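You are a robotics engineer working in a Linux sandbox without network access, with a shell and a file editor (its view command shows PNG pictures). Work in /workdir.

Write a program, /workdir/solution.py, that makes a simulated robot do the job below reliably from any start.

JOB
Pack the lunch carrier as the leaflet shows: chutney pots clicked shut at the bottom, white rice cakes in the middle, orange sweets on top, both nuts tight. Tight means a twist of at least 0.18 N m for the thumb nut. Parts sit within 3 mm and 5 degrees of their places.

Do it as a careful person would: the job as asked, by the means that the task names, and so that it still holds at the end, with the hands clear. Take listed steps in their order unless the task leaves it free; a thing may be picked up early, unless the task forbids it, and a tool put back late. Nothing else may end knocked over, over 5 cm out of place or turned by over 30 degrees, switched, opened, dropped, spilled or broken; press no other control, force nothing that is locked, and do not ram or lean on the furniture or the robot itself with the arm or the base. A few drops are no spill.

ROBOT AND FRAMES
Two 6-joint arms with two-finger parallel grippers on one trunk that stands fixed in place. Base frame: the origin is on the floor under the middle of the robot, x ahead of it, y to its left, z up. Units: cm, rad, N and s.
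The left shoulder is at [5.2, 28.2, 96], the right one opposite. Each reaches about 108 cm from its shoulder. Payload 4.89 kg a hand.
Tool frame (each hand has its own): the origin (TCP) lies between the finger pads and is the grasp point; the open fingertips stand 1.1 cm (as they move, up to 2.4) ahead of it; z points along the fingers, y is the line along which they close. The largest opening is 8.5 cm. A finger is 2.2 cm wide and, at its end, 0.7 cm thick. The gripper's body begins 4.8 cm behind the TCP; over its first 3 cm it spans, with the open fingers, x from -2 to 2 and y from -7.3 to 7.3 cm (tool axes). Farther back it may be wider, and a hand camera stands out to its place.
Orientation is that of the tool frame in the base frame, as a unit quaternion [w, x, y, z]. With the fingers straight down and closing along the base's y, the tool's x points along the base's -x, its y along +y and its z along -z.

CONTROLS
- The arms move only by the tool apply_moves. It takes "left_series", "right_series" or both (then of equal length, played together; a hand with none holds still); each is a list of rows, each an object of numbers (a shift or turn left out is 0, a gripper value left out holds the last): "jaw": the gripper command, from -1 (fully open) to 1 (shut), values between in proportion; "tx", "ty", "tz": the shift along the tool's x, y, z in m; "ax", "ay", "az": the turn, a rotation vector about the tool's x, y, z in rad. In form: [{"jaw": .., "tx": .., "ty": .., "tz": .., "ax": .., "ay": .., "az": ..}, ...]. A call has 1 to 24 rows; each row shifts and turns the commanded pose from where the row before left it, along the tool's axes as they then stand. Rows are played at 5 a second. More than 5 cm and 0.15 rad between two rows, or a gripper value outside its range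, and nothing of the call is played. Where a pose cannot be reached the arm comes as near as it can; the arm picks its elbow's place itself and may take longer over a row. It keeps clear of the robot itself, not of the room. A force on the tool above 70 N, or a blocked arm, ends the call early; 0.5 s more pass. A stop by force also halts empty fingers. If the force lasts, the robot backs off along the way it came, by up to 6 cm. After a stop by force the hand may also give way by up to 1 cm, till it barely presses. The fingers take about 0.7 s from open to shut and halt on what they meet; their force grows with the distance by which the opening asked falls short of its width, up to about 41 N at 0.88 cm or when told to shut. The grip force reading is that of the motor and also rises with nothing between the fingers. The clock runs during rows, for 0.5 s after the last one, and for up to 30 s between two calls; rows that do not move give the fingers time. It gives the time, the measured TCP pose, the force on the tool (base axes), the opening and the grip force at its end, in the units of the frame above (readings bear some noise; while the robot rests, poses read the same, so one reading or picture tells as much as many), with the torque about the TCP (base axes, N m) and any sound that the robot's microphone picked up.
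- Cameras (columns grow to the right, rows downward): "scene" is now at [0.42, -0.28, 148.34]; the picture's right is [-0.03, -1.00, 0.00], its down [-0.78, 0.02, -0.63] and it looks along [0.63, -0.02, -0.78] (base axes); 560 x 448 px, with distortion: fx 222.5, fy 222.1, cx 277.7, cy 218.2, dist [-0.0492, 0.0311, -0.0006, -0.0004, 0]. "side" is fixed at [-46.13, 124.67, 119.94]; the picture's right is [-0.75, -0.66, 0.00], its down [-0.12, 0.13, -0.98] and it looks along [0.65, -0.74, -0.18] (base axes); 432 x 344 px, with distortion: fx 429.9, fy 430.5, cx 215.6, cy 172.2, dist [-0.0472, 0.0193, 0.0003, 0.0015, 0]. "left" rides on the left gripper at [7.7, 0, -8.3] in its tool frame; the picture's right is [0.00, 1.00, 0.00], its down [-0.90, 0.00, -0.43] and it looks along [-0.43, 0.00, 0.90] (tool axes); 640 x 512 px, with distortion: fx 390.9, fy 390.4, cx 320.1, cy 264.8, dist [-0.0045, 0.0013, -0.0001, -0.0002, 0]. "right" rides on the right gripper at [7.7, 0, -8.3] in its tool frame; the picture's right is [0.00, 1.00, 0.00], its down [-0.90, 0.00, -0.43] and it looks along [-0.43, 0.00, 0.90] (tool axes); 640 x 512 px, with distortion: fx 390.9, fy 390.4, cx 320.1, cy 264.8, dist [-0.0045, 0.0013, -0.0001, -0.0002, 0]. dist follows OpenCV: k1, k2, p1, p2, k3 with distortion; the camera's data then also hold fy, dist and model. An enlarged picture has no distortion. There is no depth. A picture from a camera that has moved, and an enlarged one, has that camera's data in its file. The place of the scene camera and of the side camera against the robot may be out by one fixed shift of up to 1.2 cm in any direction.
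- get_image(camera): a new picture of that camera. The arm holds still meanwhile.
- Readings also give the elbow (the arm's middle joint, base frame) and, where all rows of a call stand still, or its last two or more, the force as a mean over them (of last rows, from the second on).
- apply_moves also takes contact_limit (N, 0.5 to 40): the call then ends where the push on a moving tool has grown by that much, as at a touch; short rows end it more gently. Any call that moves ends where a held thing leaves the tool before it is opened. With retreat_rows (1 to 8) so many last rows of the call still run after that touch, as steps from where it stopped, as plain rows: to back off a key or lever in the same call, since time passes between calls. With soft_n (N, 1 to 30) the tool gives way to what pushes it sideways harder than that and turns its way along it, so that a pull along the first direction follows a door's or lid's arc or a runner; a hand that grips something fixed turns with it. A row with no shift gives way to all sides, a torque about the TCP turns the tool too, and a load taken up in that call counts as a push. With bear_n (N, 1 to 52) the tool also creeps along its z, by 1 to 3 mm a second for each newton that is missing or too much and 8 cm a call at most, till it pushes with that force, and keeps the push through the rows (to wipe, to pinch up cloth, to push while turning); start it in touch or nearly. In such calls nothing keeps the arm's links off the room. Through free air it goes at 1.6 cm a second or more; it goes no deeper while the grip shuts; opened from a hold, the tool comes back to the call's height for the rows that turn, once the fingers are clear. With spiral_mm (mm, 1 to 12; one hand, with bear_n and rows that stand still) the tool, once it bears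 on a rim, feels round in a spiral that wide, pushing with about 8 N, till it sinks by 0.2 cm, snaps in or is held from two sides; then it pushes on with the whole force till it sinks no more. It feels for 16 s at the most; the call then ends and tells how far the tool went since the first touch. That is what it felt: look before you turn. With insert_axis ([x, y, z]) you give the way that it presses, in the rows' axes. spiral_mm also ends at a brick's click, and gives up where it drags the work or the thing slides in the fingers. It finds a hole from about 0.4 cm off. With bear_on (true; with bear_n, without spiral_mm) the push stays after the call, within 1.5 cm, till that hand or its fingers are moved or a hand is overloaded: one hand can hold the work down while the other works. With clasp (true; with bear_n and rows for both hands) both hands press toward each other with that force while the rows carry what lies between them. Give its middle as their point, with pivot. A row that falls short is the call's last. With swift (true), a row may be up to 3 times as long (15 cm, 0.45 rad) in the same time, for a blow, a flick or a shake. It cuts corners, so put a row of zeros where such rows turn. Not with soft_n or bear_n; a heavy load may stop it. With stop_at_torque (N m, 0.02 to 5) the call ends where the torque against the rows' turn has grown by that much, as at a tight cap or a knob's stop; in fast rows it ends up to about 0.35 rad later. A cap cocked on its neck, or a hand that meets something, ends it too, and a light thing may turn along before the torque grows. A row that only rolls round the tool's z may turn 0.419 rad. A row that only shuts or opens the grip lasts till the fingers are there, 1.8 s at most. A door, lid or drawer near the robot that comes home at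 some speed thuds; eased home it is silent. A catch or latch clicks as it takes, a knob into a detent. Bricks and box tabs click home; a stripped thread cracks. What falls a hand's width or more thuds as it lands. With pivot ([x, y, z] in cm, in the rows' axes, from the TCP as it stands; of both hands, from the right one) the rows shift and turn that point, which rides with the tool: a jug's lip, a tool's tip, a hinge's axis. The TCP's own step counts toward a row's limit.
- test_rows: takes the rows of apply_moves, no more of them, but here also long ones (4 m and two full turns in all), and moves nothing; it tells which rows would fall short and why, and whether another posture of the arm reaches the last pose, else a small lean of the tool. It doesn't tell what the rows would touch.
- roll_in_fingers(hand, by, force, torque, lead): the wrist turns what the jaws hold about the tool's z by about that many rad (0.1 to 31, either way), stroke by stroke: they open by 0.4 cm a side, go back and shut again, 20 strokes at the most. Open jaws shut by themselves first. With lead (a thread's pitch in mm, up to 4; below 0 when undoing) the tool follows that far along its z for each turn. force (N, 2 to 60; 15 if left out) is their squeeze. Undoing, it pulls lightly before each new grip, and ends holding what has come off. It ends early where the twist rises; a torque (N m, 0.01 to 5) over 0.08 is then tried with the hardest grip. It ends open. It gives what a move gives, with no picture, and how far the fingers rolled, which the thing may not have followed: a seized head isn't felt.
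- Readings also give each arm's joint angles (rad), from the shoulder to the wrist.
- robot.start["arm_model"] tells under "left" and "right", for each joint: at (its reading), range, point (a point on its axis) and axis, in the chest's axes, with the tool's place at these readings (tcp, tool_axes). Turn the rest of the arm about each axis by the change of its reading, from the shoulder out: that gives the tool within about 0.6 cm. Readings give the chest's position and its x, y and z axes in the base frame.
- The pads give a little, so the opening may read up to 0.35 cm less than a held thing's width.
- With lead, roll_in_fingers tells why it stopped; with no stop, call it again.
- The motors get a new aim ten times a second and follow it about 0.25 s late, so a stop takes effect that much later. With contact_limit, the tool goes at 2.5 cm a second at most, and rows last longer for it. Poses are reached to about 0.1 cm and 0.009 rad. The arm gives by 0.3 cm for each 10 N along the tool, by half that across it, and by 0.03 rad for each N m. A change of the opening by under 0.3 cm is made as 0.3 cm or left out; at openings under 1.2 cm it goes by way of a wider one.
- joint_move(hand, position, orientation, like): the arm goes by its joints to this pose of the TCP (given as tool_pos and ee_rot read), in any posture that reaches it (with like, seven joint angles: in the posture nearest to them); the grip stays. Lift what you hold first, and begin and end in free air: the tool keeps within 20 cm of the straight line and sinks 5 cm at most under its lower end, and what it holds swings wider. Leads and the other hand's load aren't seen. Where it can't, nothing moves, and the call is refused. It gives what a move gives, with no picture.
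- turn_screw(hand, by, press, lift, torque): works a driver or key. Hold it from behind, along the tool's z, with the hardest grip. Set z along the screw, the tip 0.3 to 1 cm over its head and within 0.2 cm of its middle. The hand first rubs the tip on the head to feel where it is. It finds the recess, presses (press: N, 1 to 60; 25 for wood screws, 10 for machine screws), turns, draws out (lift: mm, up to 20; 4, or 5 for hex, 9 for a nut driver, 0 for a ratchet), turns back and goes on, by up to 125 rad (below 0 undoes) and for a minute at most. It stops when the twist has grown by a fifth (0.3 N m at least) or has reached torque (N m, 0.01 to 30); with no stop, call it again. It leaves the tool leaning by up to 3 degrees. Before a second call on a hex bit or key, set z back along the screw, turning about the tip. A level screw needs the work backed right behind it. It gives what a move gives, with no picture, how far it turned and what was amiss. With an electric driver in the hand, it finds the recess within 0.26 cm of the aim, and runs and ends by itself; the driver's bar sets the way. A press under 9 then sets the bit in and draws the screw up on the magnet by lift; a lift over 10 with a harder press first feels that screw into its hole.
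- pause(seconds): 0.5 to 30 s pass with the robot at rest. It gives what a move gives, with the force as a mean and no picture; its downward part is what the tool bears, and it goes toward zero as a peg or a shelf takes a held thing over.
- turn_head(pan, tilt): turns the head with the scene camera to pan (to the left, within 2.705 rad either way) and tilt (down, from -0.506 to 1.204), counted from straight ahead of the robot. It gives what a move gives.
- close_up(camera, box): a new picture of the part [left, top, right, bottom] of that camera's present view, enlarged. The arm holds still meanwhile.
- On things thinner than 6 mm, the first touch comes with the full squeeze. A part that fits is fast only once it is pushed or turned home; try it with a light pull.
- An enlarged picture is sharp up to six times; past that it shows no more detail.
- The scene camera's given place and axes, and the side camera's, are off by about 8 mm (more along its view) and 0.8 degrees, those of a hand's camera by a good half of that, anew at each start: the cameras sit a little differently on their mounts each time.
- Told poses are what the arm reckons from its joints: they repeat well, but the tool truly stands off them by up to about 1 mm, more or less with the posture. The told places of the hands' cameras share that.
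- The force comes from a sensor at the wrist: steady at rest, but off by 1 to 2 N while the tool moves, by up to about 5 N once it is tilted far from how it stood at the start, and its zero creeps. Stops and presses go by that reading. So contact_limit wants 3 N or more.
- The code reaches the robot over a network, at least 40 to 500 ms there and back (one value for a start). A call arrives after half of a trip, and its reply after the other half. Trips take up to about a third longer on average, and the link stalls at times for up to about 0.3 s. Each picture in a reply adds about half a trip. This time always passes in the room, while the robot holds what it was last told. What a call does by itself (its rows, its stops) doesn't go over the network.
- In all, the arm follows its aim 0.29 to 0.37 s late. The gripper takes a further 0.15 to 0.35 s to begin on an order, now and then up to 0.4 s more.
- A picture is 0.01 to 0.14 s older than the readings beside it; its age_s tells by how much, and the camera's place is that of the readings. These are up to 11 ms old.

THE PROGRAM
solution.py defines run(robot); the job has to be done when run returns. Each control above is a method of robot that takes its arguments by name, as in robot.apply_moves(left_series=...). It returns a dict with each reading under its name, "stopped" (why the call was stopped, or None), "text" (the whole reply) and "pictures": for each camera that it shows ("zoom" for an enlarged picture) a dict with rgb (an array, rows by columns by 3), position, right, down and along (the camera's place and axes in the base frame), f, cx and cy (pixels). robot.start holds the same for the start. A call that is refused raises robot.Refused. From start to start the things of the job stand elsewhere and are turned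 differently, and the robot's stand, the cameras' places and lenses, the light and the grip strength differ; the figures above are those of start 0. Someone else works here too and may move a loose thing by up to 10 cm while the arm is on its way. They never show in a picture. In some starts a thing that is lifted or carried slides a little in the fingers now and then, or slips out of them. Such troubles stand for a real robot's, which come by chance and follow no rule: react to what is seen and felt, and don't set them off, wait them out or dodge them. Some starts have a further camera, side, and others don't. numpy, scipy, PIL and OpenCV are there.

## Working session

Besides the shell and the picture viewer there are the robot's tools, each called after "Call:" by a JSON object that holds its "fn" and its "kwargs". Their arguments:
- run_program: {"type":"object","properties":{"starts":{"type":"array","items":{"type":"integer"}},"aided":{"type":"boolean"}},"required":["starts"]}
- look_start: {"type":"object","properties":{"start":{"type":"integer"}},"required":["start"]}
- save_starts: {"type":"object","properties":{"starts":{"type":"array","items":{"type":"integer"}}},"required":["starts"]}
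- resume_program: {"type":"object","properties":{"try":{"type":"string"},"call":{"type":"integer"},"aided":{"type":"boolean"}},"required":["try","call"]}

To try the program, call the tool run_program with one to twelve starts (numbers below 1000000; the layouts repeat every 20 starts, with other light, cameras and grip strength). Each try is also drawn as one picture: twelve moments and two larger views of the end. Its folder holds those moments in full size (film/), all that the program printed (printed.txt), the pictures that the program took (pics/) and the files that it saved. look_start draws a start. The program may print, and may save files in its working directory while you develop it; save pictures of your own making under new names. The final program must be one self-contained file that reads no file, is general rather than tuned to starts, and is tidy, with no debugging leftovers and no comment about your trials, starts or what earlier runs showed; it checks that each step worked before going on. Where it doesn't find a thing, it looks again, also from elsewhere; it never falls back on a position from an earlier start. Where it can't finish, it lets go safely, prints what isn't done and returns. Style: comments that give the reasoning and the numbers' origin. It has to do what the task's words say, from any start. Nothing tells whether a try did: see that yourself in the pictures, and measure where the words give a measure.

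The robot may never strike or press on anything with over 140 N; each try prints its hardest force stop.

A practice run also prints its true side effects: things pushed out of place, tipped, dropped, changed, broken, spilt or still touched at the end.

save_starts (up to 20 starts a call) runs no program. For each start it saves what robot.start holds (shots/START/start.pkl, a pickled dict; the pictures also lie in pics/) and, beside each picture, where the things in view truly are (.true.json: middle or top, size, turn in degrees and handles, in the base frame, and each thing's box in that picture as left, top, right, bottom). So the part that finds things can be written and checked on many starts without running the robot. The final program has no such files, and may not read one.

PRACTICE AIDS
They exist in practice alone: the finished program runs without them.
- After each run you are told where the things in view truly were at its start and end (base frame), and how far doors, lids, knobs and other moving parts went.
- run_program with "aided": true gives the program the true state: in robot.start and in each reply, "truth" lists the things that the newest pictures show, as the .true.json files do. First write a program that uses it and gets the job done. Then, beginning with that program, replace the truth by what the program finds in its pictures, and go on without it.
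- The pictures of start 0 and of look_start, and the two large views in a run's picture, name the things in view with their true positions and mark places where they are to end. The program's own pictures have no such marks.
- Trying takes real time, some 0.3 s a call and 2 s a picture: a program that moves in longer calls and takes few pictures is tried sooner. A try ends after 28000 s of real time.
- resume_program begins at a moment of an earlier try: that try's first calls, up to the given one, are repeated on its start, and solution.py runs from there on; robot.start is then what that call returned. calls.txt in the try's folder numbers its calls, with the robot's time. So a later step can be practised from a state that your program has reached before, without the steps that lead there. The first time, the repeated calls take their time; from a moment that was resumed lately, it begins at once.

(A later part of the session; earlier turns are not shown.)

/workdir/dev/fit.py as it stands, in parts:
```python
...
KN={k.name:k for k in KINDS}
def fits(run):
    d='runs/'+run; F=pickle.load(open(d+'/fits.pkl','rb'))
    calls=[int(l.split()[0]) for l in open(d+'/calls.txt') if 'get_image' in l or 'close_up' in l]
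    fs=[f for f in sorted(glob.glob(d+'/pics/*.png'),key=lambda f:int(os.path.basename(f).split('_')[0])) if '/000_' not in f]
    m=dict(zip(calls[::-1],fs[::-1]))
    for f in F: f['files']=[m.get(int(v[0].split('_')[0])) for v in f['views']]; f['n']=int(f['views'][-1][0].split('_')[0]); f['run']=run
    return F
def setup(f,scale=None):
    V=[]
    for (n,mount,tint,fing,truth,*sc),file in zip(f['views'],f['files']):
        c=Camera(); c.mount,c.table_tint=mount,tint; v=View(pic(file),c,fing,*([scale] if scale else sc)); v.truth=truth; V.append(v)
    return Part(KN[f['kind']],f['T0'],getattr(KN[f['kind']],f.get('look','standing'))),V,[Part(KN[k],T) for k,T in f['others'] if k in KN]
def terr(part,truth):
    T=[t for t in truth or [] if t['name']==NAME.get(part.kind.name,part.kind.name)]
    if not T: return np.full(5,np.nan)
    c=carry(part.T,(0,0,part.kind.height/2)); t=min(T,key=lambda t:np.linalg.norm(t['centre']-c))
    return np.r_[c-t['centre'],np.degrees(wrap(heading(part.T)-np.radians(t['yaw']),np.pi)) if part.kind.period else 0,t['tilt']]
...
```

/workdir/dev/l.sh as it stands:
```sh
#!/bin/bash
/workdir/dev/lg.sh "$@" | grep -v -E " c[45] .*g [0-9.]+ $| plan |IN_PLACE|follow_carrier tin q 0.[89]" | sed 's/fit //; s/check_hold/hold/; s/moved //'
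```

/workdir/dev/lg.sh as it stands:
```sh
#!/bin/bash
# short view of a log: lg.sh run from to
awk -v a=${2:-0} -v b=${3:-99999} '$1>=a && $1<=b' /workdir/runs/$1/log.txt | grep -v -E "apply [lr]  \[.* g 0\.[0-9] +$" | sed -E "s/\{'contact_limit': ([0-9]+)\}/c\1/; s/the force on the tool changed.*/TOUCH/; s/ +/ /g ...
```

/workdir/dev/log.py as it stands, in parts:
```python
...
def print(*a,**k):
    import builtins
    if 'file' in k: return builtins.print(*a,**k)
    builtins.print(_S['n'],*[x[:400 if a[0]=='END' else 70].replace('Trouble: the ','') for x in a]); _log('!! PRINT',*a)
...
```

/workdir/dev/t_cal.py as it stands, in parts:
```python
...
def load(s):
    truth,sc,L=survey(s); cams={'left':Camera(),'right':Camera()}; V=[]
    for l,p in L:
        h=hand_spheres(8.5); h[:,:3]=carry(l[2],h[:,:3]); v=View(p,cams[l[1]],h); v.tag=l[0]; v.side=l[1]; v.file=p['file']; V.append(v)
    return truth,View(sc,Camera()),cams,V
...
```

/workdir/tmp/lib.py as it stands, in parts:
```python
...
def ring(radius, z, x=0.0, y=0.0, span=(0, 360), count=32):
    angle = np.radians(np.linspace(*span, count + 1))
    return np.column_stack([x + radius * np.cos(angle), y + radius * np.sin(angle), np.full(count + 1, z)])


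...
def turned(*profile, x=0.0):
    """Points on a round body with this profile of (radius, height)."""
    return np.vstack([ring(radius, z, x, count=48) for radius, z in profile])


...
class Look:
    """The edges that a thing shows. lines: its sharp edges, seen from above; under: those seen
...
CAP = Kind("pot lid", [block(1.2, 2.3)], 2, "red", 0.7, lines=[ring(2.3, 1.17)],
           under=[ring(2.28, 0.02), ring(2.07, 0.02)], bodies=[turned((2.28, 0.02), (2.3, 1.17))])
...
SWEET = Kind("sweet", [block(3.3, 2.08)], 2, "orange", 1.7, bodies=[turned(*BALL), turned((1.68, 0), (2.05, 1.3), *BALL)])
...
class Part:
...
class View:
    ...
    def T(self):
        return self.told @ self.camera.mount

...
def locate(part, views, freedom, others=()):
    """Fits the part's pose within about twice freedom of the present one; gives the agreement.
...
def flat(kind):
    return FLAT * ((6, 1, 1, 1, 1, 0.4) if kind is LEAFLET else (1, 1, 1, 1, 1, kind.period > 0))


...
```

```bash
cd /workdir; for a in 3:140:157 4:140:157 2:185:202 6:140:156; do IFS=: read s x y <<< $a; dev/l.sh 031_start$s $x $y | grep -v -E "inspect|placed|PRESS|c 0.00 .*err \[-?[3-9]" | sed 's/chutney //' | cut -c1-110 | awk '!($2=="hold" && seen[$1]++)'; echo; done
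```

```text
141 hold pot lid q 0.95 c 1.00 [-0.01 0.03 0] err [0.01 -0.05 0.06]
142 put pot q 0.93 c 0.22 [0.01 0.02 0] err [0.04 0.04 0.1]
147 hold pot lid q 0.93 c 1.00 [0.01 0.03 0] err [-0.04 -0.02 0.09]
152 r c3 [69.1 -2.27 79.44] F [0.3 0.3 1.0] w 4.59 g 17.3 TOUCH
157 confirm pot lid q 0.97 c 1.00 [-0.09 0.11 0] err [-0.07 0.07 0.05]
157 confirm pot q 0.96 c 1.00 [-0.01 0 0] err [0.05 0.11 0.1]

141 hold pot lid q 0.94 c 1.00 [-0.01 -0.02 0] err [-0.03 0.04 -0.02]
142 put pot q 0.88 c 0.19 [-0.01 -0.01 0] err [0.04 0.02 0.06]
147 hold pot lid q 0.91 c 1.00 [-0.02 0 0] err [-0.03 -0.05 -0.01]
152 r c3 [67.3 5.18 79.52] F [-0.1 0.3 1.0] w 4.64 g 16.7 TOUCH
157 confirm pot lid q 0.95 c 0.99 [0.02 0.13 0] err [0.03 -0.04 0.01]
157 confirm pot q 0.78 c 0.03 [0 -0.01 0] err [0 -0.04 0.06]

187 r c3 [67.13 4.66 79.44] F [-0.3 -0.2 0.1] w 4.64 g 18.0 TOUCH
192 confirm pot lid q 0.98 c 1.00 [-0.04 0.13 0] err [-0.03 0.06 -0.01]
192 confirm pot lid q 0.98 c 1.00 [0.04 -0.01 0] err [0 0.05 0.09]
193 r [69.78 7.53 99.58] F [-1.3 -0.5 -0.8] w 0.0 g 27.3 
198 r c25 [67.08 4.72 80.4] F [-1.0 -0.2 2.8] w 0.0 g 24.0 snap TOUCH
202 confirm pot lid q 0.99 c 1.00 [0.01 0.09 0] err [-0.03 0.03 0.09]
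202 confirm pot lid q 0.91 c 1.00 [-0.02 -0.02 0] err [0.03 0.06 0.09]
202 SET_ASIDE handle

141 hold pot lid q 0.91 c 1.00 [0.02 0.02 0] err [0.04 -0.08 -0.02]
142 put pot q 0.96 c 0.30 [-0.01 0.01 0] err [0.05 0.01 0.02]
146 hold pot lid q 0.92 c 1.00 [0 -0.03 0] err [0.03 -0.1 -0.07]
151 r c3 [65.99 -2.06 79.41] F [0.3 0.2 1.1] w 4.59 g 17.3 TOUCH
156 confirm pot lid q 0.85 c 0.99 [-0.03 -0.04 0] err [0.02 -0.12 -0.03]
156 confirm pot q 0.85 c 0.38 [0 0 0] err [0.04 -0.07 0.02]
```

```bash
cd /workdir; cat > dev/bias.py <<'EOF'
# mean errors in the camera's level frame (x: towards the camera side)
import sys,collections; sys.path.insert(0,'dev')
from fit import *
R=collections.defaultdict(list)
for run in sys.argv[1:]:
    F=fits(run[5:]); held=None
    for f in F:
        if len(f['views'])>1 or f['q']<.6 or (f['by']=='check_hold' and f['freedom'][2]): continue
        j=json.load(open(f['files'][0][:-4]+'.json')); y=np.array(j['right']); x=np.cross(y,(0,0,-1))
        e=terr(Part(KN[f['kind']],f['T']),f['views'][0][4])
        if f['by']=='check_hold': held=(f['n'],f['kind'])
        if np.linalg.norm(e[:3])<.5: R[f['kind'],f['by'][:6]+('+'+held[1] if held and f['n']==held[0]+1 else '')].append((e[:3]@x,e[:3]@y,e[2]))
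for k,v in sorted(R.items()): v=np.array(v); print(*k,len(v),v.mean(0),v.std(0)[:2])
EOF
python3 dev/bias.py runs/031* | grep -v -E "inspec"
```

```text
carrier lid check_ 43 [-0.06  0.05 -0.  ] [0.05 0.07]
carrier lid confir 7 [ 0.01 -0.01  0.01] [0.03 0.03]
carrier lid follow+handle 7 [ 0.01 -0.03 -0.03] [0.03 0.05]
carrier lid reach 17 [-0.04  0.05  0.03] [0.05 0.07]
chutney pot check_ 49 [-0.01  0.01  0.01] [0.08 0.06]
chutney pot confir 44 [-0.04 -0.01  0.05] [0.08 0.04]
chutney pot put+pot lid 19 [-0.02  0.    0.05] [0.06 0.06]
chutney pot reach 18 [-0.01  0.    0.05] [0.06 0.06]
frame follow+tin 8 [ 0.03 -0.01 -0.  ] [0.06 0.05]
frame put 1 [-0.04  0.01 -0.03] [0. 0.]
frame put+carrier lid 3 [-0.01 -0.02 -0.  ] [0.06 0.03]
frame put+thumb nut 5 [ 0.03 -0.03 -0.01] [0.08 0.03]
frame put+tin 14 [ 0.03 -0.02  0.  ] [0.05 0.07]
handle check_ 33 [ 0.   -0.02 -0.02] [0.04 0.03]
handle confir 7 [ 0.   -0.01  0.05] [0.05 0.03]
handle follow 23 [ 0.   -0.02  0.05] [0.02 0.03]
handle follow+thumb nut 11 [0.02 0.01 0.05] [0.05 0.03]
handle reach 13 [ 0.   -0.01  0.05] [0.05 0.05]
pot lid check_ 66 [ 0.05 -0.    0.01] [0.04 0.07]
pot lid confir 59 [-0.04  0.    0.07] [0.07 0.05]
pot lid reach 22 [ 0.02 -0.    0.01] [0.04 0.07]
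rice cake check_ 48 [-0.01  0.   -0.02] [0.05 0.07]
rice cake confir 26 [-0.04  0.01 -0.  ] [0.09 0.05]
rice cake reach 17 [-0.07  0.   -0.  ] [0.05 0.06]
sweet check_ 49 [-0.01  0.    0.01] [0.05 0.07]
sweet confir 42 [-0.12  0.03  0.05] [0.11 0.06]
sweet reach 17 [-0.01 -0.    0.05] [0.05 0.07]
thumb nut check_ 34 [-0.03 -0.01 -0.06] [0.1  0.04]
thumb nut confir 17 [-0.    0.01  0.05] [0.04 0.04]
thumb nut reach 35 [0.06 0.01 0.03] [0.09 0.05]
tin check_ 71 [-0.01 -0.01  0.01] [0.04 0.05]
tin confir 24 [-0.01 -0.01 -0.  ] [0.05 0.05]
tin follow 103 [-0.04  0.    0.02] [0.08 0.05]
tin follow+carrier lid 7 [-0.07  0.04 -0.02] [0.04 0.05]
tin follow+chutney pot 16 [-0.05 -0.01 -0.03] [0.05 0.07]
tin follow+pot lid 22 [-0.05  0.01 -0.03] [0.03 0.07]
tin follow+rice cake 16 [-0.03 -0.02 -0.01] [0.03 0.05]
tin follow+sweet 16 [-0.06  0.01 -0.01] [0.04 0.06]
tin follow+tin 15 [ 0.03 -0.02 -0.03] [0.04 0.05]
tin reach 24 [ 0.   -0.02 -0.03] [0.04 0.04]
```

```bash
cd /workdir; cat > dev/variants.py <<'EOF'
import sys,collections; sys.path.insert(0,'dev')
from fit import *
def variants(kind,looks,runs='runs/031*',every=1):
    D=[]
    for run in sorted(glob.glob(runs)):
        for f in fits(run[5:]):
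            if f['kind']==kind.name and len(f['views'])==1 and not f['freedom'][2] and f['q']>.6 and f['by']!='inspect':
                e=terr(Part(kind,f['T']),f['views'][0][4])
                if np.linalg.norm(e[:3])<.4 and e[4]<3 and abs(e[2])<.16: D.append(f)
    R=collections.defaultdict(lambda:collections.defaultdict(list))
    for f in D[::every]:
        _,V,O=setup(f); y=V[0].T[:3,0]; x=np.cross(y,(0,0,-1))
        for name,look in looks:
            p=Part(kind,f['T'],look); q=locate(p,V,flat(kind)/3,O); e=terr(p,V[0].truth); z=0
            if f['by']=='check_hold': locate(p,V,(.15,.06,.3,0,0,0),O); z=terr(p,V[0].truth)[2]
            R[name][f['by']].append((q,e[:3]@x,z))
    for name in R: print(name,*['| %s q %.2f x %.2f+-%.2f z %.2f'%(k[:5],*np.mean(v,0)[:2],np.std(v,0)[1],np.mean(v,0)[2]) for k,v in R[name].items()],flush=True)
EOF
export OMP_NUM_THREADS=1
python3 -c "
import sys; sys.path.insert(0,'dev')
from variants import *
variants(CAP,[('old',CAP.standing)]+[('%s %s'%(r,z),Look([ring(r,z)],[turned((2.28,0.02),(2.3,1.1),(2.2,1.2))])) for r,z in ((2.3,1.1),(2.2,1.2),(2.3,1.0))])" > tmp/a.txt &
python3 -c "
import sys; sys.path.insert(0,'dev')
from variants import *
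variants(SWEET,[('old',SWEET.standing),('ball',Look([],SWEET.standing.bodies[:1])),('cup',Look([],SWEET.standing.bodies[1:]))])"; wait; cat tmp/a.txt; S=300 python3 dev/cr.py 031_start3:380:sweet 354:sweet 147:lid 031_start4:147:lid
```

```text
old | reach q 0.99 x -0.01+-0.05 z 0.00 | check q 0.92 x -0.02+-0.05 z -0.08 | confi q 0.88 x -0.12+-0.11 z 0.00
ball | reach q 0.99 x 0.00+-0.05 z 0.00 | check q 0.93 x -0.00+-0.05 z -0.03 | confi q 0.94 x -0.13+-0.13 z 0.00
cup | reach q 0.99 x -0.03+-0.06 z 0.00 | check q 0.90 x -0.04+-0.06 z -0.10 | confi q 0.89 x -0.12+-0.11 z 0.00
old | reach q 0.97 x 0.02+-0.04 z 0.00 | check q 0.91 x 0.05+-0.04 z -0.06 | confi q 0.94 x -0.05+-0.07 z 0.00
2.3 1.1 | reach q 0.98 x -0.01+-0.04 z 0.00 | check q 0.91 x 0.02+-0.04 z 0.04 | confi q 0.94 x -0.05+-0.07 z 0.00
2.2 1.2 | reach q 0.87 x -0.02+-0.04 z 0.00 | check q 0.86 x 0.02+-0.05 z 0.06 | confi q 0.86 x -0.06+-0.07 z 0.00
2.3 1.0 | reach q 0.98 x -0.02+-0.04 z 0.00 | check q 0.87 x 0.01+-0.05 z 0.06 | confi q 0.94 x -0.06+-0.07 z 0.00
```

View /workdir/tmp/m.png

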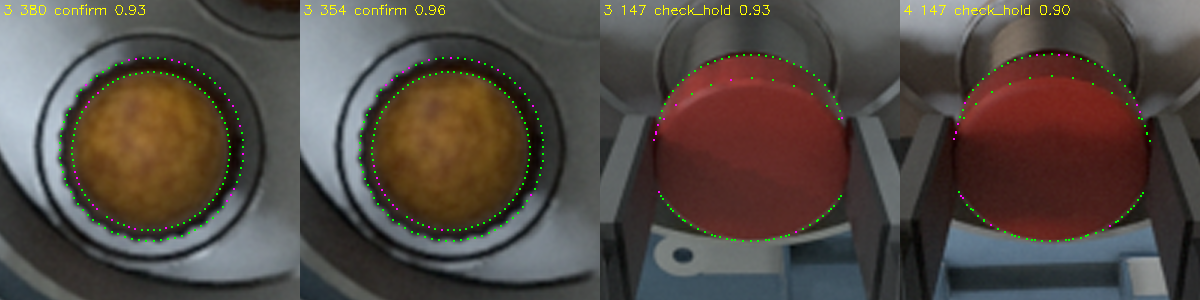

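```bash
cd /workdir && wc -l src/*.py && cat src/a_head.py src/b_parts.py
```

```text
   80 src/a_head.py
  173 src/b_parts.py
  293 src/c_vision.py
  122 src/c_vsearch.py
  144 src/d_arm.py
  177 src/e_plan.py
  253 src/f_job.py
  345 src/g_pack.py
 1587 total
"""Packs a three-tier lunch carrier in the order of its leaflet.

Lengths are in cm, angles in rad, forces in N. A pose is a 4 x 4 matrix in the base frame.
"""
import functools
import itertools

import cv2
import numpy as np
from scipy.spatial.transform import Rotation


class Trouble(Exception):
    """A step did not go as planned; the text says what was seen or felt."""


# ---------------------------------------------------------------- poses

def pose(position=(0, 0, 0), turn=(0, 0, 0)):
    T = np.eye(4)
    T[:3, :3] = cv2.Rodrigues(np.array(turn, float))[0]
    T[:3, 3] = position
    return T


def level(position, yaw=0.0):
    return pose(position, (0, 0, yaw))


def raised(T, height):
    return pose((0, 0, height)) @ T


def carry(T, points):
    return np.asarray(points, float) @ T[:3, :3].T + T[:3, 3]


def heading(T):
    return np.arctan2(T[1, 0] - T[0, 1], T[0, 0] + T[1, 1])


def tilt(T):
    return np.arccos(np.clip(T[2, 2], -1, 1))


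def turn_of(T):
    return Rotation.from_matrix(T[:3, :3]).as_rotvec()


def apart(A, B):
    """The distance between two poses, seen from above."""
    return np.linalg.norm(A[:2, 3] - B[:2, 3])


def wrap(angle, period=2 * np.pi):
    return (angle + period / 2) % period - period / 2


def plan_grid(middle, reach, z, cell):
    """Level points round middle; rows run along y and columns along x."""
    steps = np.arange(-int(reach / cell), int(reach / cell) + 1) * cell
    x, y = np.meshgrid(middle[0] + steps, middle[1] + steps)
    return np.dstack([x, y, np.full_like(x, z)])


def unit(vectors):
    return vectors / (np.linalg.norm(vectors, axis=-1, keepdims=True) + 1e-12)


def first(items):
    return items[0]


inv = np.linalg.inv
FINGERS_DOWN = np.diag([-1.0, 1, -1, 1])


def hand_pose(position, yaw, lean=0.0):
    """At yaw 0 the camera is on the robot's side; a lean points the fingers away from it."""
    return level(position, yaw) @ pose(turn=(0, -lean, 0)) @ FINGERS_DOWN


# ---------------------------------------------------------------- shapes of the things
# Sizes are those of the real parts, measured in close-up pictures. Each part's origin is the
# middle of its underside, with x along the line of the two rods.

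def ring(radius, z, x=0.0, y=0.0, span=(0, 360), count=32):
    angle = np.radians(np.linspace(*span, count + 1))
    return np.column_stack([x + radius * np.cos(angle), y + radius * np.sin(angle), np.full(count + 1, z)])


def stroke(*corners, count=8):
    return np.vstack([np.linspace(a, b, count, endpoint=False) for a, b in zip(corners, corners[1:])] + [corners[-1]])


def both_ends(*lines):
    return [line * flip for line in lines for flip in ((1, 1, 1), (-1, -1, 1))]


def turned(*profile, x=0.0):
    """Points on a round body with this profile of (radius, height)."""
    return np.vstack([ring(radius, z, x, count=48) for radius, z in profile])


def eyelets(outer, z):
    return both_ends(ring(outer, z, ROD_X, span=(-110, 110), count=20), ring(0.4, z, ROD_X, count=16))


def block(top, radius=0.0, half=(0, 0), at=(0, 0), bottom=0.0, wall=np.inf):
    """An upright prism over a rectangle that is widened by radius (so also a cylinder);
    with a wall thickness it is hollow."""
    return (*at, *half, radius, bottom, top, wall)


def depth_outside(blocks, points):
    """Signed distance of points from the nearest of some blocks; flat points ignore height."""
    nearest = np.inf
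    for x, y, half_x, half_y, radius, bottom, top, wall in blocks:
        x, y = np.abs(points[..., 0] - x) - half_x, np.abs(points[..., 1] - y) - half_y
        depth = outside_corner(x, y) - radius
        depth = np.maximum(depth, -depth - wall)
        if points.shape[-1] == 3:
            depth = outside_corner(depth, np.maximum(points[..., 2] - top, bottom - points[..., 2]))
        nearest = np.minimum(nearest, depth)
    return nearest


def outside_corner(a, b):
    return np.where((a > 0) & (b > 0), np.sqrt(a * a + b * b), np.maximum(a, b))


class Look:
    """The edges that a thing shows. lines: its sharp edges, seen from above; under: those seen
    from below. bodies: its convex pieces, whose outline depends on the view."""

    def __init__(self, lines=(), bodies=(), under=()):
        self.lines, self.bodies, self.under = list(lines), list(bodies), list(under if under or bodies else lines)


class Kind:
    """blocks: its bulk. colour, at the height patch_z and within the outline of patch, marks it from
    afar. period: the turn after which it looks the same (0 if round). walls: bodies of steel, which
    mirror the table while the thing stands, and so are of use only for a fallen one."""

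    def __init__(self, name, blocks, count=1, colour=None, patch_z=0.0, patch=None, period=0.0, walls=(), **edges):
        self.name, self.blocks, self.count, self.period = name, blocks, count, period
        self.colour, self.patch_z, self.patch = colour, patch_z, patch or blocks
        self.standing = self.held = Look(**edges)
        self.fallen = Look(self.standing.lines, self.standing.bodies + list(walls), self.standing.under)
        self.height = max(b[6] for b in blocks)
        self.radius = max(np.hypot(abs(b[0]) + b[2], abs(b[1]) + b[3]) + b[4] for b in blocks)

    def bulk(self):
        """Points about 1 cm apart that fill it."""
        layers = np.linspace(0.3, self.height - 0.3, int(self.height + 0.8))
        grid = np.vstack([plan_grid((0, 0), self.radius, z, 1.0) for z in layers])
        return grid[depth_outside(self.blocks, grid) < 0.27]


ROD_X, ROD_TOP = 7.4, 15.0
RODS = (ROD_X, -ROD_X)
WELL_Y, FLOOR = 3.0, 0.4        # a tin's two wells; the floor's height in a tin and in the tray

FRAME = Kind(
    "frame", [block(0.6, 6.0), block(0.6, half=(8.35, 1.0))] + [block(ROD_TOP, 0.3, at=(x, 0)) for x in RODS],
    1, "grey", 0.6, period=np.pi,
    lines=both_ends(ring(6.0, 0.6, span=(12, 168)), ring(0.205, ROD_TOP, ROD_X, count=24),
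                    stroke((6.1, -1, 0.6), (8.35, -1, 0.6), (8.35, 1, 0.6), (6.1, 1, 0.6))))
BARE_RODS = Look(both_ends(ring(0.205, ROD_TOP, ROD_X, count=8)), [turned((0.3, 5), (0.3, ROD_TOP), x=x) for x in RODS])
TIN = Kind(
    "tin", [block(4.4, 6.2, wall=0.3), block(FLOOR, 6.2)] + [block(3.8, 1.0, at=(x, 0), bottom=3.4) for x in RODS],
    3, "grey", 4.3, period=np.pi, patch=[block(0, 6.2), block(0, 1.0, half=(ROD_X, 0))],
    lines=eyelets(0.99, 3.8) + both_ends(
        ring(6.21, 4.39, span=(10, 170)), ring(5.93, 4.39, span=(0, 180)), ring(5.76, FLOOR, span=(0, 180), count=16),
        ring(2.53, FLOOR, y=WELL_Y, count=16), ring(2.7, 0.74, y=WELL_Y, count=16)),
    under=eyelets(0.99, 3.4) + [ring(5.6, 0), ring(6.2, 0.35)], walls=[turned((6.2, 0.35), (6.2, 4.4))])
LID = Kind(
    "carrier lid", [block(1.0, 6.25), block(0.8, 1.0, half=(ROD_X, 0)), block(2.4, 0.78)], 1, "grey", 0.7, period=np.pi,
    lines=eyelets(1.0, 0.8) + both_ends(ring(6.25, 0.68, span=(10, 170))),
    under=eyelets(1.0, 0.4) + both_ends(ring(6.25, 0.4, span=(10, 170))) + [ring(5.7, 0)],
    bodies=[turned((0.78, 1.1), (0.78, 2.2), (0.58, 2.4))])
BRACKETS = eyelets(1.1, 0.4) + both_ends(*[stroke((6.6, y, 0.4), (3.7, y, 0.4), (3.7, y, 5.2)) for y in (0.98, -0.98)],
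                                         *[stroke((x, -1, 5.27), (x, 1, 5.27), count=6) for x in (3.44, 3.71)])
HANDLE = Kind(
    "handle", [block(0.4, 1.05, half=(1.5, 0), at=(x, 0)) for x in (5.9, -5.9)] + [block(5.1, half=(3.5, 0.5), bottom=3.8)]
    + [block(5.3, half=(0.2, 1.0), at=(x, 0)) for x in (3.55, -3.55)], 1, "grey", 0.4, period=np.pi,
    patch=[block(0.4, 1.0, half=(1.4, 0), at=(x, 0)) for x in (6, -6)],
    lines=BRACKETS, under=BRACKETS, bodies=[turned((0.65, -3.4), (0.65, 3.4), x=4.45)[:, ::-1]])
POT = Kind("chutney pot", [block(2.7, 2.0)], 2, "chutney", 2.5, lines=[ring(2.0, 2.7, count=24), ring(1.85, 2.7, count=72)],
           under=[ring(1.75, 0)], walls=[turned((1.75, 0), (2.0, 0.27), (2.0, 2.7))])
CAP = Kind("pot lid", [block(1.2, 2.3)], 2, "red", 0.7, lines=[ring(2.3, 1.17)],
           under=[ring(2.28, 0.02), ring(2.07, 0.02)], bodies=[turned((2.28, 0.02), (2.3, 1.17))])
# From above, an empty well has the outline of a cake; the crease round the cake's top tells them apart.
LENS = turned((1.4, 0), (2.2, 0.37), (2.4, 1.43), (2.03, 2.02), (1.4, 2.27), (0.1, 2.4))
CAKE = Kind("rice cake", [block(2.4, 2.38)], 2, "white", 1.5, lines=[ring(2.0, 2.02, count=110)], bodies=[LENS])
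CAKE.held = Look(bodies=[LENS * (1, 0.94, 1)])      # the fingers squeeze it a little
BALL = [(1.74 * np.cos(a), 1.56 + 1.74 * np.sin(a)) for a in np.linspace(-0.08, 1.4, 12)]      # it sits in a paper cup
SWEET = Kind("sweet", [block(3.3, 2.08)], 2, "orange", 1.7, bodies=[turned(*BALL), turned((1.68, 0), (2.05, 1.3), *BALL)])
NUT = Kind("thumb nut", [block(1.9, 1.3)], 2, "black", 1.3, under=[ring(0.8, 0)],
           bodies=[turned((0.8, 0), (1.27, 0.5), (1.27, 1.72), (1.12, 1.9))])
TRAY = Kind(
    "tray", [block(FLOOR, 1.5, half=(11, 7.5)), block(1.2, 1.5, half=(11, 7.5), wall=1.0)], 1, "not blue", 1.0, period=np.pi,
    lines=both_ends(stroke((10.5, 9, 1), (-10.5, 9, 1), count=24), stroke((12.5, -7, 1), (12.5, 7, 1), count=24)))
# The leaflet is a board that leans back on a stand; its bulk is modelled as a flight of steps.
LEAFLET = Kind(
    "leaflet", [block(3 * k + 2, half=(21, 9.5 - 0.83 * k), at=(0, 9.5 + 0.83 * k)) for k in range(10)],
    1, "grey", 0.5, period=2 * np.pi, patch=[block(0, half=(21, 5), at=(0, 5))],
    lines=[stroke((-21, 15.1, 27), (-21, 0, 0.55), (21, 0, 0.55), (21, 15.1, 27), count=32)])
KINDS = [LEAFLET, TRAY, TIN, FRAME, LID, HANDLE, CAP, SWEET, CAKE, POT, NUT]


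class Part:
    def __init__(self, kind, T, look=None):
        self.kind, self.T, self.look = kind, T, look or kind.standing

    @property
    def middle(self):
        return carry(self.T, (0, 0, self.kind.height / 2))

    def distance(self, points):
        return depth_outside(self.kind.blocks, carry(inv(self.T), points))

    def beside(self, points):
        """Like distance, but seen along its own z."""
        return depth_outside(self.kind.blocks, carry(inv(self.T), points)[..., :2])


# ---------------------------------------------------------------- shape of the hand

def beads(a, b, radius):
    """A bar from a to b as a row of spheres (x, y, z, radius)."""
    count = int(np.linalg.norm(np.subtract(b, a)) / max(radius, 0.6)) + 2
    return np.column_stack([np.linspace(a, b, count), np.full(count, radius)])


def fingertip(width):
    """How far the tips stand ahead of the TCP: the fingers swing on links of 5.7 cm."""
    return np.sqrt(5.715 ** 2 - (width / 2 - 0.49) ** 2) - 3.25


def hand_spheres(width):
    """The gripper at this opening in its tool frame: pads, their holders, links, body, camera."""
    y, z = width / 2, fingertip(width)
    knuckle = (0, np.interp(width, (0, 5.4), (5.6, 6.3)), -6.6 - 0.28 * width)
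    finger = np.vstack(
        [beads((x, y + 0.35, z - 0.3), (x, y + 0.35, z - 3.5), 0.37) for x in (-0.8, 0, 0.8)]
        + [beads((x, y + 0.9, z - 1.05), (x, y + 0.9, z - 4), 0.42) for x in (-0.4, 0.4)]
        + [beads((x, y + 0.7, z - 4.45), (x, 1.3, -8), 0.7) for x in (-1.15, 0, 1.15)]
        + [beads((-0.75, y + 2.5, z - 5.05), (0.75, y + 2.5, z - 5.05), 0.7),
           beads((0, y + 2.4, z - 5.3), knuckle, 0.9), beads((0, 0.5, -7), (0, 2.5, -8.5), 2.1)])
    return np.vstack([finger, finger * (1, -1, 1, 1), beads((0, 0, -12.5), (0, 0, -25), 4.3),
                      beads((-4, 0, -9.5), (-4, 0, -11), 2.0), [(8, 0, -10.05, 2.2)]])
```

```bash
cd /workdir && cat src/c_vision.py
```

```text
# ---------------------------------------------------------------- pictures

def ramp(value, zero, one):
    return np.clip((value - zero) / (one - zero), 0, 1)


class Camera:
    def __init__(self):
        self.mount = np.eye(4)      # how it truly sits, against what is told
        self.table_tint = None      # log(R/G) and log(B/G) of the table top, as it sees them


class View:
    """A picture with its geometry. For a hand's camera, fingers holds the gripper's spheres."""

    def __init__(self, picture, camera, fingers=(), scale=1.0):
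        self.camera, self.fingers = camera, fingers
        self.told = pose(picture["position"], Rotation.from_matrix(
            np.column_stack([picture["right"], picture["down"], picture["along"]])).as_rotvec())
        self.focal = scale * np.array([picture["f"], picture.get("fy", picture["f"])])
        self.centre = scale * np.array([picture["cx"], picture["cy"]]) - 0.5    # told from the pixel's corner
        self.bend = picture.get("dist", (0, 0))[:2]
        self.rgb = cv2.resize(picture["rgb"], None, fx=scale, fy=scale, interpolation=cv2.INTER_AREA)
        # Edges are sought in brightness and two colour differences; these weigh more, as shadows lack them.
        mix = np.float32([[1 / 3, -1.5, -0.75], [1 / 3, 0, 1.5], [1 / 3, 1.5, -0.75]])
        self.detail = 120 * np.log(cv2.GaussianBlur(self.rgb.astype(np.float32), (0, 0), 0.7) + 30) @ mix
        self.mask_fingers()

    def mask_fingers(self):
        self.free = np.zeros(self.rgb.shape[:2], np.uint8)
        self.free[4:-4, 4:-4] = 1
        for *middle, radius in self.fingers:
            seen = carry(inv(self.T), middle)
            if radius < 1 and seen[2] > 3:
                size = self.focal[0] * (radius + 0.1) * np.linalg.norm(seen) / seen[2] ** 2
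                cv2.circle(self.free, np.int32(self.project(middle)).tolist(), int(size), 0, -1)

    @property
    def T(self):
        return self.told @ self.camera.mount

    def project(self, points):
        seen = carry(inv(self.T), points)
        flat = np.clip(seen[..., :2] / np.maximum(seen[..., 2:], 0.01), -9, 9)
        r2 = np.minimum((flat ** 2).sum(-1, keepdims=True), 3)
        return flat * (1 + self.bend[0] * r2 + self.bend[1] * r2 ** 2) * self.focal + self.centre

    @staticmethod
    def sample(image, pixels, how=cv2.INTER_LINEAR):
        return cv2.remap(image, pixels.astype(np.float32), None, how)

    def index(self, pixels):
        """Rows and columns; what lies outside the picture is moved to its border, which is not free."""
        return tuple(np.clip(pixels[..., 1 - k] + 0.5, 0, self.free.shape[k] - 1).astype(int) for k in (0, 1))

    def shows(self, pixels):
        return self.free[self.index(pixels)] > 0

    def tint(self):
        logs = np.log(cv2.GaussianBlur(self.rgb.astype(np.float32), (0, 0), 1.2) + 3)
        return logs[..., ::2] - logs[..., 1:2]

    def likeness(self, colour):
        """How well each pixel has this colour, 0 to 1. Tints count from the blue table's, which
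        takes out the camera's colour cast; a neutral grey is then about 0.2 redder."""
        red, blue = np.moveaxis(self.tint() - self.camera.table_tint, -1, 0)
        light = cv2.blur(self.rgb.mean(2, dtype=np.float32), (3, 3))
        bare = (np.hypot(red, blue) < 0.12) & (self.free > 0)
        light /= np.median(light[bare] if bare.sum() > 500 else light)
        grey = ramp(red, 0.06, 0.16) * ramp(red, 0.6, 0.45) * ramp(blue, -0.7, -0.5)
        return {"grey": lambda: grey,
                "white": lambda: grey * ramp(light, 1.0, 1.4),
                "black": lambda: grey * ramp(light, 1.5, 1.1),
                "red": lambda: ramp(red, 0.5, 0.8) * ramp(blue, -0.7, -0.5),
                "orange": lambda: ramp(red, 0.3, 0.5) * ramp(blue, -0.45, -0.65),
                "chutney": lambda: ramp(red, 0.2, 0.1) * ramp(blue, -0.35, -0.65),
                "not blue": lambda: ramp(blue, -0.1, -0.25)}[colour]()


def mosaic(views, grid, layer):
    """Mean of layer(view) over the views that show each point of the grid, and where any does."""
    total, count = 0, 0
    for view in views:
        pixels = view.project(grid)
        shown = view.shows(pixels)
        total, count = total + view.sample(layer(view), pixels) * shown, count + shown
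    return (total / np.maximum(count, 1)).astype(np.float32), count > 0


def find_table(views, z):
    """The table top, as the rectangle round the largest blue area in front of the robot."""
    grid = plan_grid((85, 0), 65, z, 0.5)
    blue, shown = mosaic(views, grid, lambda view: view.tint() @ np.float32((-1, 1)))
    room, top = np.percentile(blue[shown], (30, 96))
    mask = cv2.morphologyEx(np.uint8(shown & (blue > (room + top) / 2)), cv2.MORPH_OPEN, np.ones((2, 2)))
    count, labels, stats, _ = cv2.connectedComponentsWithStats(cv2.dilate(mask, np.ones((7, 7))))
    if count < 2 or top - room < 0.2:
        raise Trouble("no table in sight")
    points = grid[(labels == 1 + stats[1:, cv2.CC_STAT_AREA].argmax()) & (mask > 0)]
    middle, size, degrees = cv2.minAreaRect(np.float32(points[:, :2]))
    slab = block(0, half=np.divide(size, 2), bottom=-z)
    return Part(Kind("table", [slab]), level((*middle, z), np.radians(degrees)))


def learn_table_tint(views, table):
    """More than a third of the top lies bare, and that is the bluest of what is on it."""
    grid = plan_grid(table.T[:2, 3], table.kind.radius, table.T[2, 3], 0.5)
    on_top = table.distance(grid) < 0.01
    tints = np.vstack([view.sample(view.tint(), view.project(grid))[on_top & view.shows(view.project(grid))]
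                       for view in views])
    blue = tints[:, 1] - tints[:, 0]
    return np.median(tints[blue > np.percentile(blue, 60)], axis=0)


def propose(kind, views, table, count):
    """Rough poses at which the kind's colour fills its outline and ends there, best first."""
    cell = 0.4 if kind.radius > 3 else 0.25
    grid = plan_grid(table.T[:2, 3], table.kind.radius + 2, table.T[2, 3] + kind.patch_z, cell)
    off_table = table.beside(grid) > (0 if kind.radius > 3 else 3.5)    # a small thing may stand on the very edge
    likeness, _ = mosaic(views, grid, lambda view: view.likeness(kind.colour))
    inside, around = likeness * ~off_table, np.maximum(likeness, off_table)     # the floor speaks against a thing
    stencil = plan_grid((0, 0), kind.radius + 1, 0, cell)
    yaws = np.arange(0, max(kind.period, 1e-3), 0.7 / kind.radius)
    best, best_yaw = np.zeros(likeness.shape), np.zeros(likeness.shape)
    for yaw in yaws:
        outside = depth_outside(kind.patch, carry(level((0, 0, 0), -yaw), stencil)[..., :2])
        inner, outer = (outside < 0) & (outside > -1.5), (outside > 0) & (outside < 1)
        score = cv2.filter2D(inside, -1, inner / inner.sum()) - cv2.filter2D(around, -1, outer / outer.sum())
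        best_yaw[score > best] = yaw
        best = np.maximum(best, score)
    best[table.beside(grid) > 1.5] = 0
    found = []
    while len(found) < count and best.max() > 0.15:
        at = np.unravel_index(best.argmax(), best.shape)
        found.append((best[at], level((*grid[at][:2], table.T[2, 3]), best_yaw[at])))
        best[np.linalg.norm(grid - grid[at], axis=2) < min(kind.radius, 4)] = 0
    return found


SIGHT = np.arange(0.5, 24, 0.5)     # steps along a line of sight


def edges_towards(part, eye):
    """The edge points that the part turns towards an eye, and the piece of edge that each stands
    for; all in the part's frame."""
    lines = list(part.look.lines if eye[2] > part.kind.height / 2 else part.look.under)
    axes = np.linalg.svd([eye])[2]
    for body in part.look.bodies:
        seen = (body - eye) @ axes.T
        flat = seen[:, 1:] / seen[:, :1]
        order = cv2.convexHull(np.float32(1000 * flat), returnPoints=False).ravel()
        order = np.r_[order, order[0]]
        way = np.r_[0, np.cumsum(np.linalg.norm(np.diff(flat[order], axis=0), axis=1))]
        even = np.linspace(0, way[-1], 33 if part.kind.period else 81)
        lines.append(np.column_stack([np.interp(even, way, axis) for axis in body[order].T]))
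    points = np.vstack([line[1:-1] for line in lines])
    pieces = np.vstack([line[2:] - line[:-2] for line in lines]) / 2
    if part.kind.period != np.pi:   # only the steel parts' blocks are exact enough to hide their own edges
        return points, pieces
    rays = points[:, None] + unit(eye - points)[:, None] * SIGHT[:24, None]
    shown = (depth_outside(part.kind.blocks, rays) > np.minimum(0.15 * SIGHT[:24] - 0.15, 0.15)).all(1)
    return points[shown], pieces[shown]


def unhidden(placed, view, others):
    """Which of these points none of the others hides from the view."""
    shown = view.shows(view.project(placed))
    rays = placed[:, None] + unit(view.T[:3, 3] - placed)[:, None] * SIGHT[:, None]
    for other in others:
        near = shown & (np.linalg.norm(rays - other.middle, axis=2).min(1) < other.kind.radius + other.kind.height / 2)
        if near.any():
            shown[near] = other.distance(rays[near]).min(1) > 0.15
    return shown


def outline(part, view, others):
    """The part's edge points that the view shows, in the part's frame, with their pixels and
    the edges' normals in the picture."""
    points, pieces = edges_towards(part, carry(inv(part.T), view.T[:3, 3]))
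    shown = unhidden(carry(part.T, points), view, [other for other in others if other is not part])
    points, pieces = points[shown], pieces[shown]
    pixels = view.project(carry(part.T, points))
    return points, pixels, unit(view.project(carry(part.T, points + 0.01 * pieces)) - pixels)[:, ::-1] * (1, -1)


STEP = 0.25     # pixels between the samples across an edge


def edge_strength(view, pixels, normals, reach):
    """Change of colour per pixel across each edge point, at offsets within reach; the change
    along the edge is taken off, so that grain and crossing edges count for little."""
    offsets = np.arange(-int(reach / STEP) - 2, int(reach / STEP) + 3) * STEP
    across = pixels[:, None] + offsets[:, None] * normals[:, None]
    left, middle, right = (view.sample(view.detail, across + side * normals[:, None, ::-1] * (1, -1), cv2.INTER_CUBIC)
                           for side in (-1, 0, 1))
    colour = (left + middle + right) / 3
    strength = np.linalg.norm(colour[:, 4:] - colour[:, :-4], axis=2)
    return offsets[2:-2], strength, np.linalg.norm(right - left, axis=2)[:, 2:-2] / 2


def nearest_edges(view, pixels, normals, reach):
    """Offset of the best edge within reach of each point, and whether there is one."""
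    offsets, strength, along = edge_strength(view, pixels, normals, reach)
    inner = strength[:, 1:-1]
    peak = (inner >= strength[:, :-2]) & (inner > strength[:, 2:]) & (inner > 2.5 + 2 * along[:, 1:-1])
    at = (peak * np.sqrt(inner) / (1 + (offsets[1:-1] / reach) ** 2)).argmax(1) + 1
    before, here, after = (strength[np.arange(len(at)), at + k] for k in (-1, 0, 1))
    return offsets[at] + STEP * (after - before) / np.maximum(4 * here - 2 * before - 2 * after, 1e-3), peak.any(1)


def sensitivity(part, view, points, normals):
    """Pixels that each point moves along its normal for a shift and turn of the part, and of
    the camera, each in its own frame."""
    between = inv(view.T) @ part.T
    seen = carry(between, points)
    slope = np.column_stack([normals, -(normals * seen[:, :2]).sum(1) / seen[:, 2]]) * view.focal[0] / seen[:, 2:]
    own = slope @ between[:3, :3]
    return np.hstack([own, np.cross(points, own)]), -np.hstack([slope, np.cross(seen, slope)])


def adjust(parts, views, freedom, reaches, others=(), cameras=()):
    """Robust least squares that draws the parts' edges onto those in the pictures. freedom is
    the spread expected of a part's shift and turn; the cameras named get their mounts fitted too."""
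    spread = np.r_[np.tile(freedom, len(parts)), np.tile((0.5, 0.5, 0.5, 0.02, 0.02, 0.02), len(cameras))]
    total = np.zeros(len(spread))
    for reach in reaches:
        rows, misses = [np.zeros((0, len(spread)))], [np.zeros(0)]
        for (i, part), view in itertools.product(enumerate(parts), views):
            points, pixels, normals = outline(part, view, others)
            if len(points):
                offsets, found = nearest_edges(view, pixels, normals, reach)
                row = np.zeros((found.sum(), len(spread) // 6, 6))
                row[:, i], of_camera = sensitivity(part, view, points[found], normals[found])
                if view.camera in cameras:
                    row[:, len(parts) + cameras.index(view.camera)] = of_camera
                rows.append(row.reshape(-1, len(spread)) * spread)
                misses.append(offsets[found])
        rows, misses, change = np.vstack(rows), np.concatenate(misses), np.zeros(len(spread))
        for _ in range(6):
            weighted = rows.T / (1 + (3 * (rows @ change - misses) / reach) ** 2)
            change = np.linalg.solve(weighted @ rows + np.eye(len(spread)), weighted @ misses - total)
        total += change
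        twists = (change * spread).reshape(-1, 2, 3)
        for part, twist in zip(parts, twists):
            part.T = part.T @ pose(*twist)
        for camera, twist in zip(cameras, twists[len(parts):]):
            camera.mount = camera.mount @ pose(*twist)


def agreement(part, views, others=()):
    """The share of the part's visible edges that the pictures bear out."""
    hits = []
    for view in views:
        points, pixels, normals = outline(part, view, others)
        if len(points):
            hits.extend(nearest_edges(view, pixels, normals, 1.5)[1])
    return np.sum(hits) / max(len(hits), 20)


def colour_share(part, view):
    """How much of the middle of the part has its kind's colour."""
    grid = carry(part.T, plan_grid((0, 0), 0.5 * part.kind.radius, part.kind.patch_z, 0.2))
    return view.sample(view.likeness(part.kind.colour), view.project(grid)).mean()


TRIALS = np.vstack([np.zeros(6), np.random.default_rng(0).uniform(-2, 2, (3000, 6))])


def locate(part, views, freedom, others=()):
    """Fits the part's pose within about twice freedom of the present one; gives the agreement.
    Least squares alone may settle on a neighbouring edge, so trial poses are scored first."""
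    freedom, expected = np.array(freedom, float), part.T
    for scale in (1, 0.35):
        trials = TRIALS * freedom * scale
        score = -0.1 * ((TRIALS * scale * (freedom > 0)) ** 2).sum(1)
        for view in views:
            points, pixels, normals = outline(part, view, others)
            if len(points):
                moved = np.clip(sensitivity(part, view, points, normals)[0] @ trials.T, -60, 60)
                offsets, strength, along = edge_strength(view, pixels, normals, np.abs(moved).max() + 1)
                merit = np.maximum(strength - along - 1, 0)
                slack = 2 * int(moved.std() / 6 / STEP) + 1
                merit = cv2.blur(cv2.dilate(merit / (merit + 4), np.ones((1, slack))), (slack, 1))
                score += np.take_along_axis(merit, np.rint((moved - offsets[0]) / STEP).astype(int), 1).sum(0)
        part.T = part.T @ pose(*trials[score.argmax()].reshape(2, 3))
    fits = []
    for part.T in (expected, part.T):
        adjust([part], views, freedom, (3, 2, 1.5), others)
        fits.append((agreement(part, views, others), part.T))
    agreed, part.T = max(fits, key=first)
    return agreed
```

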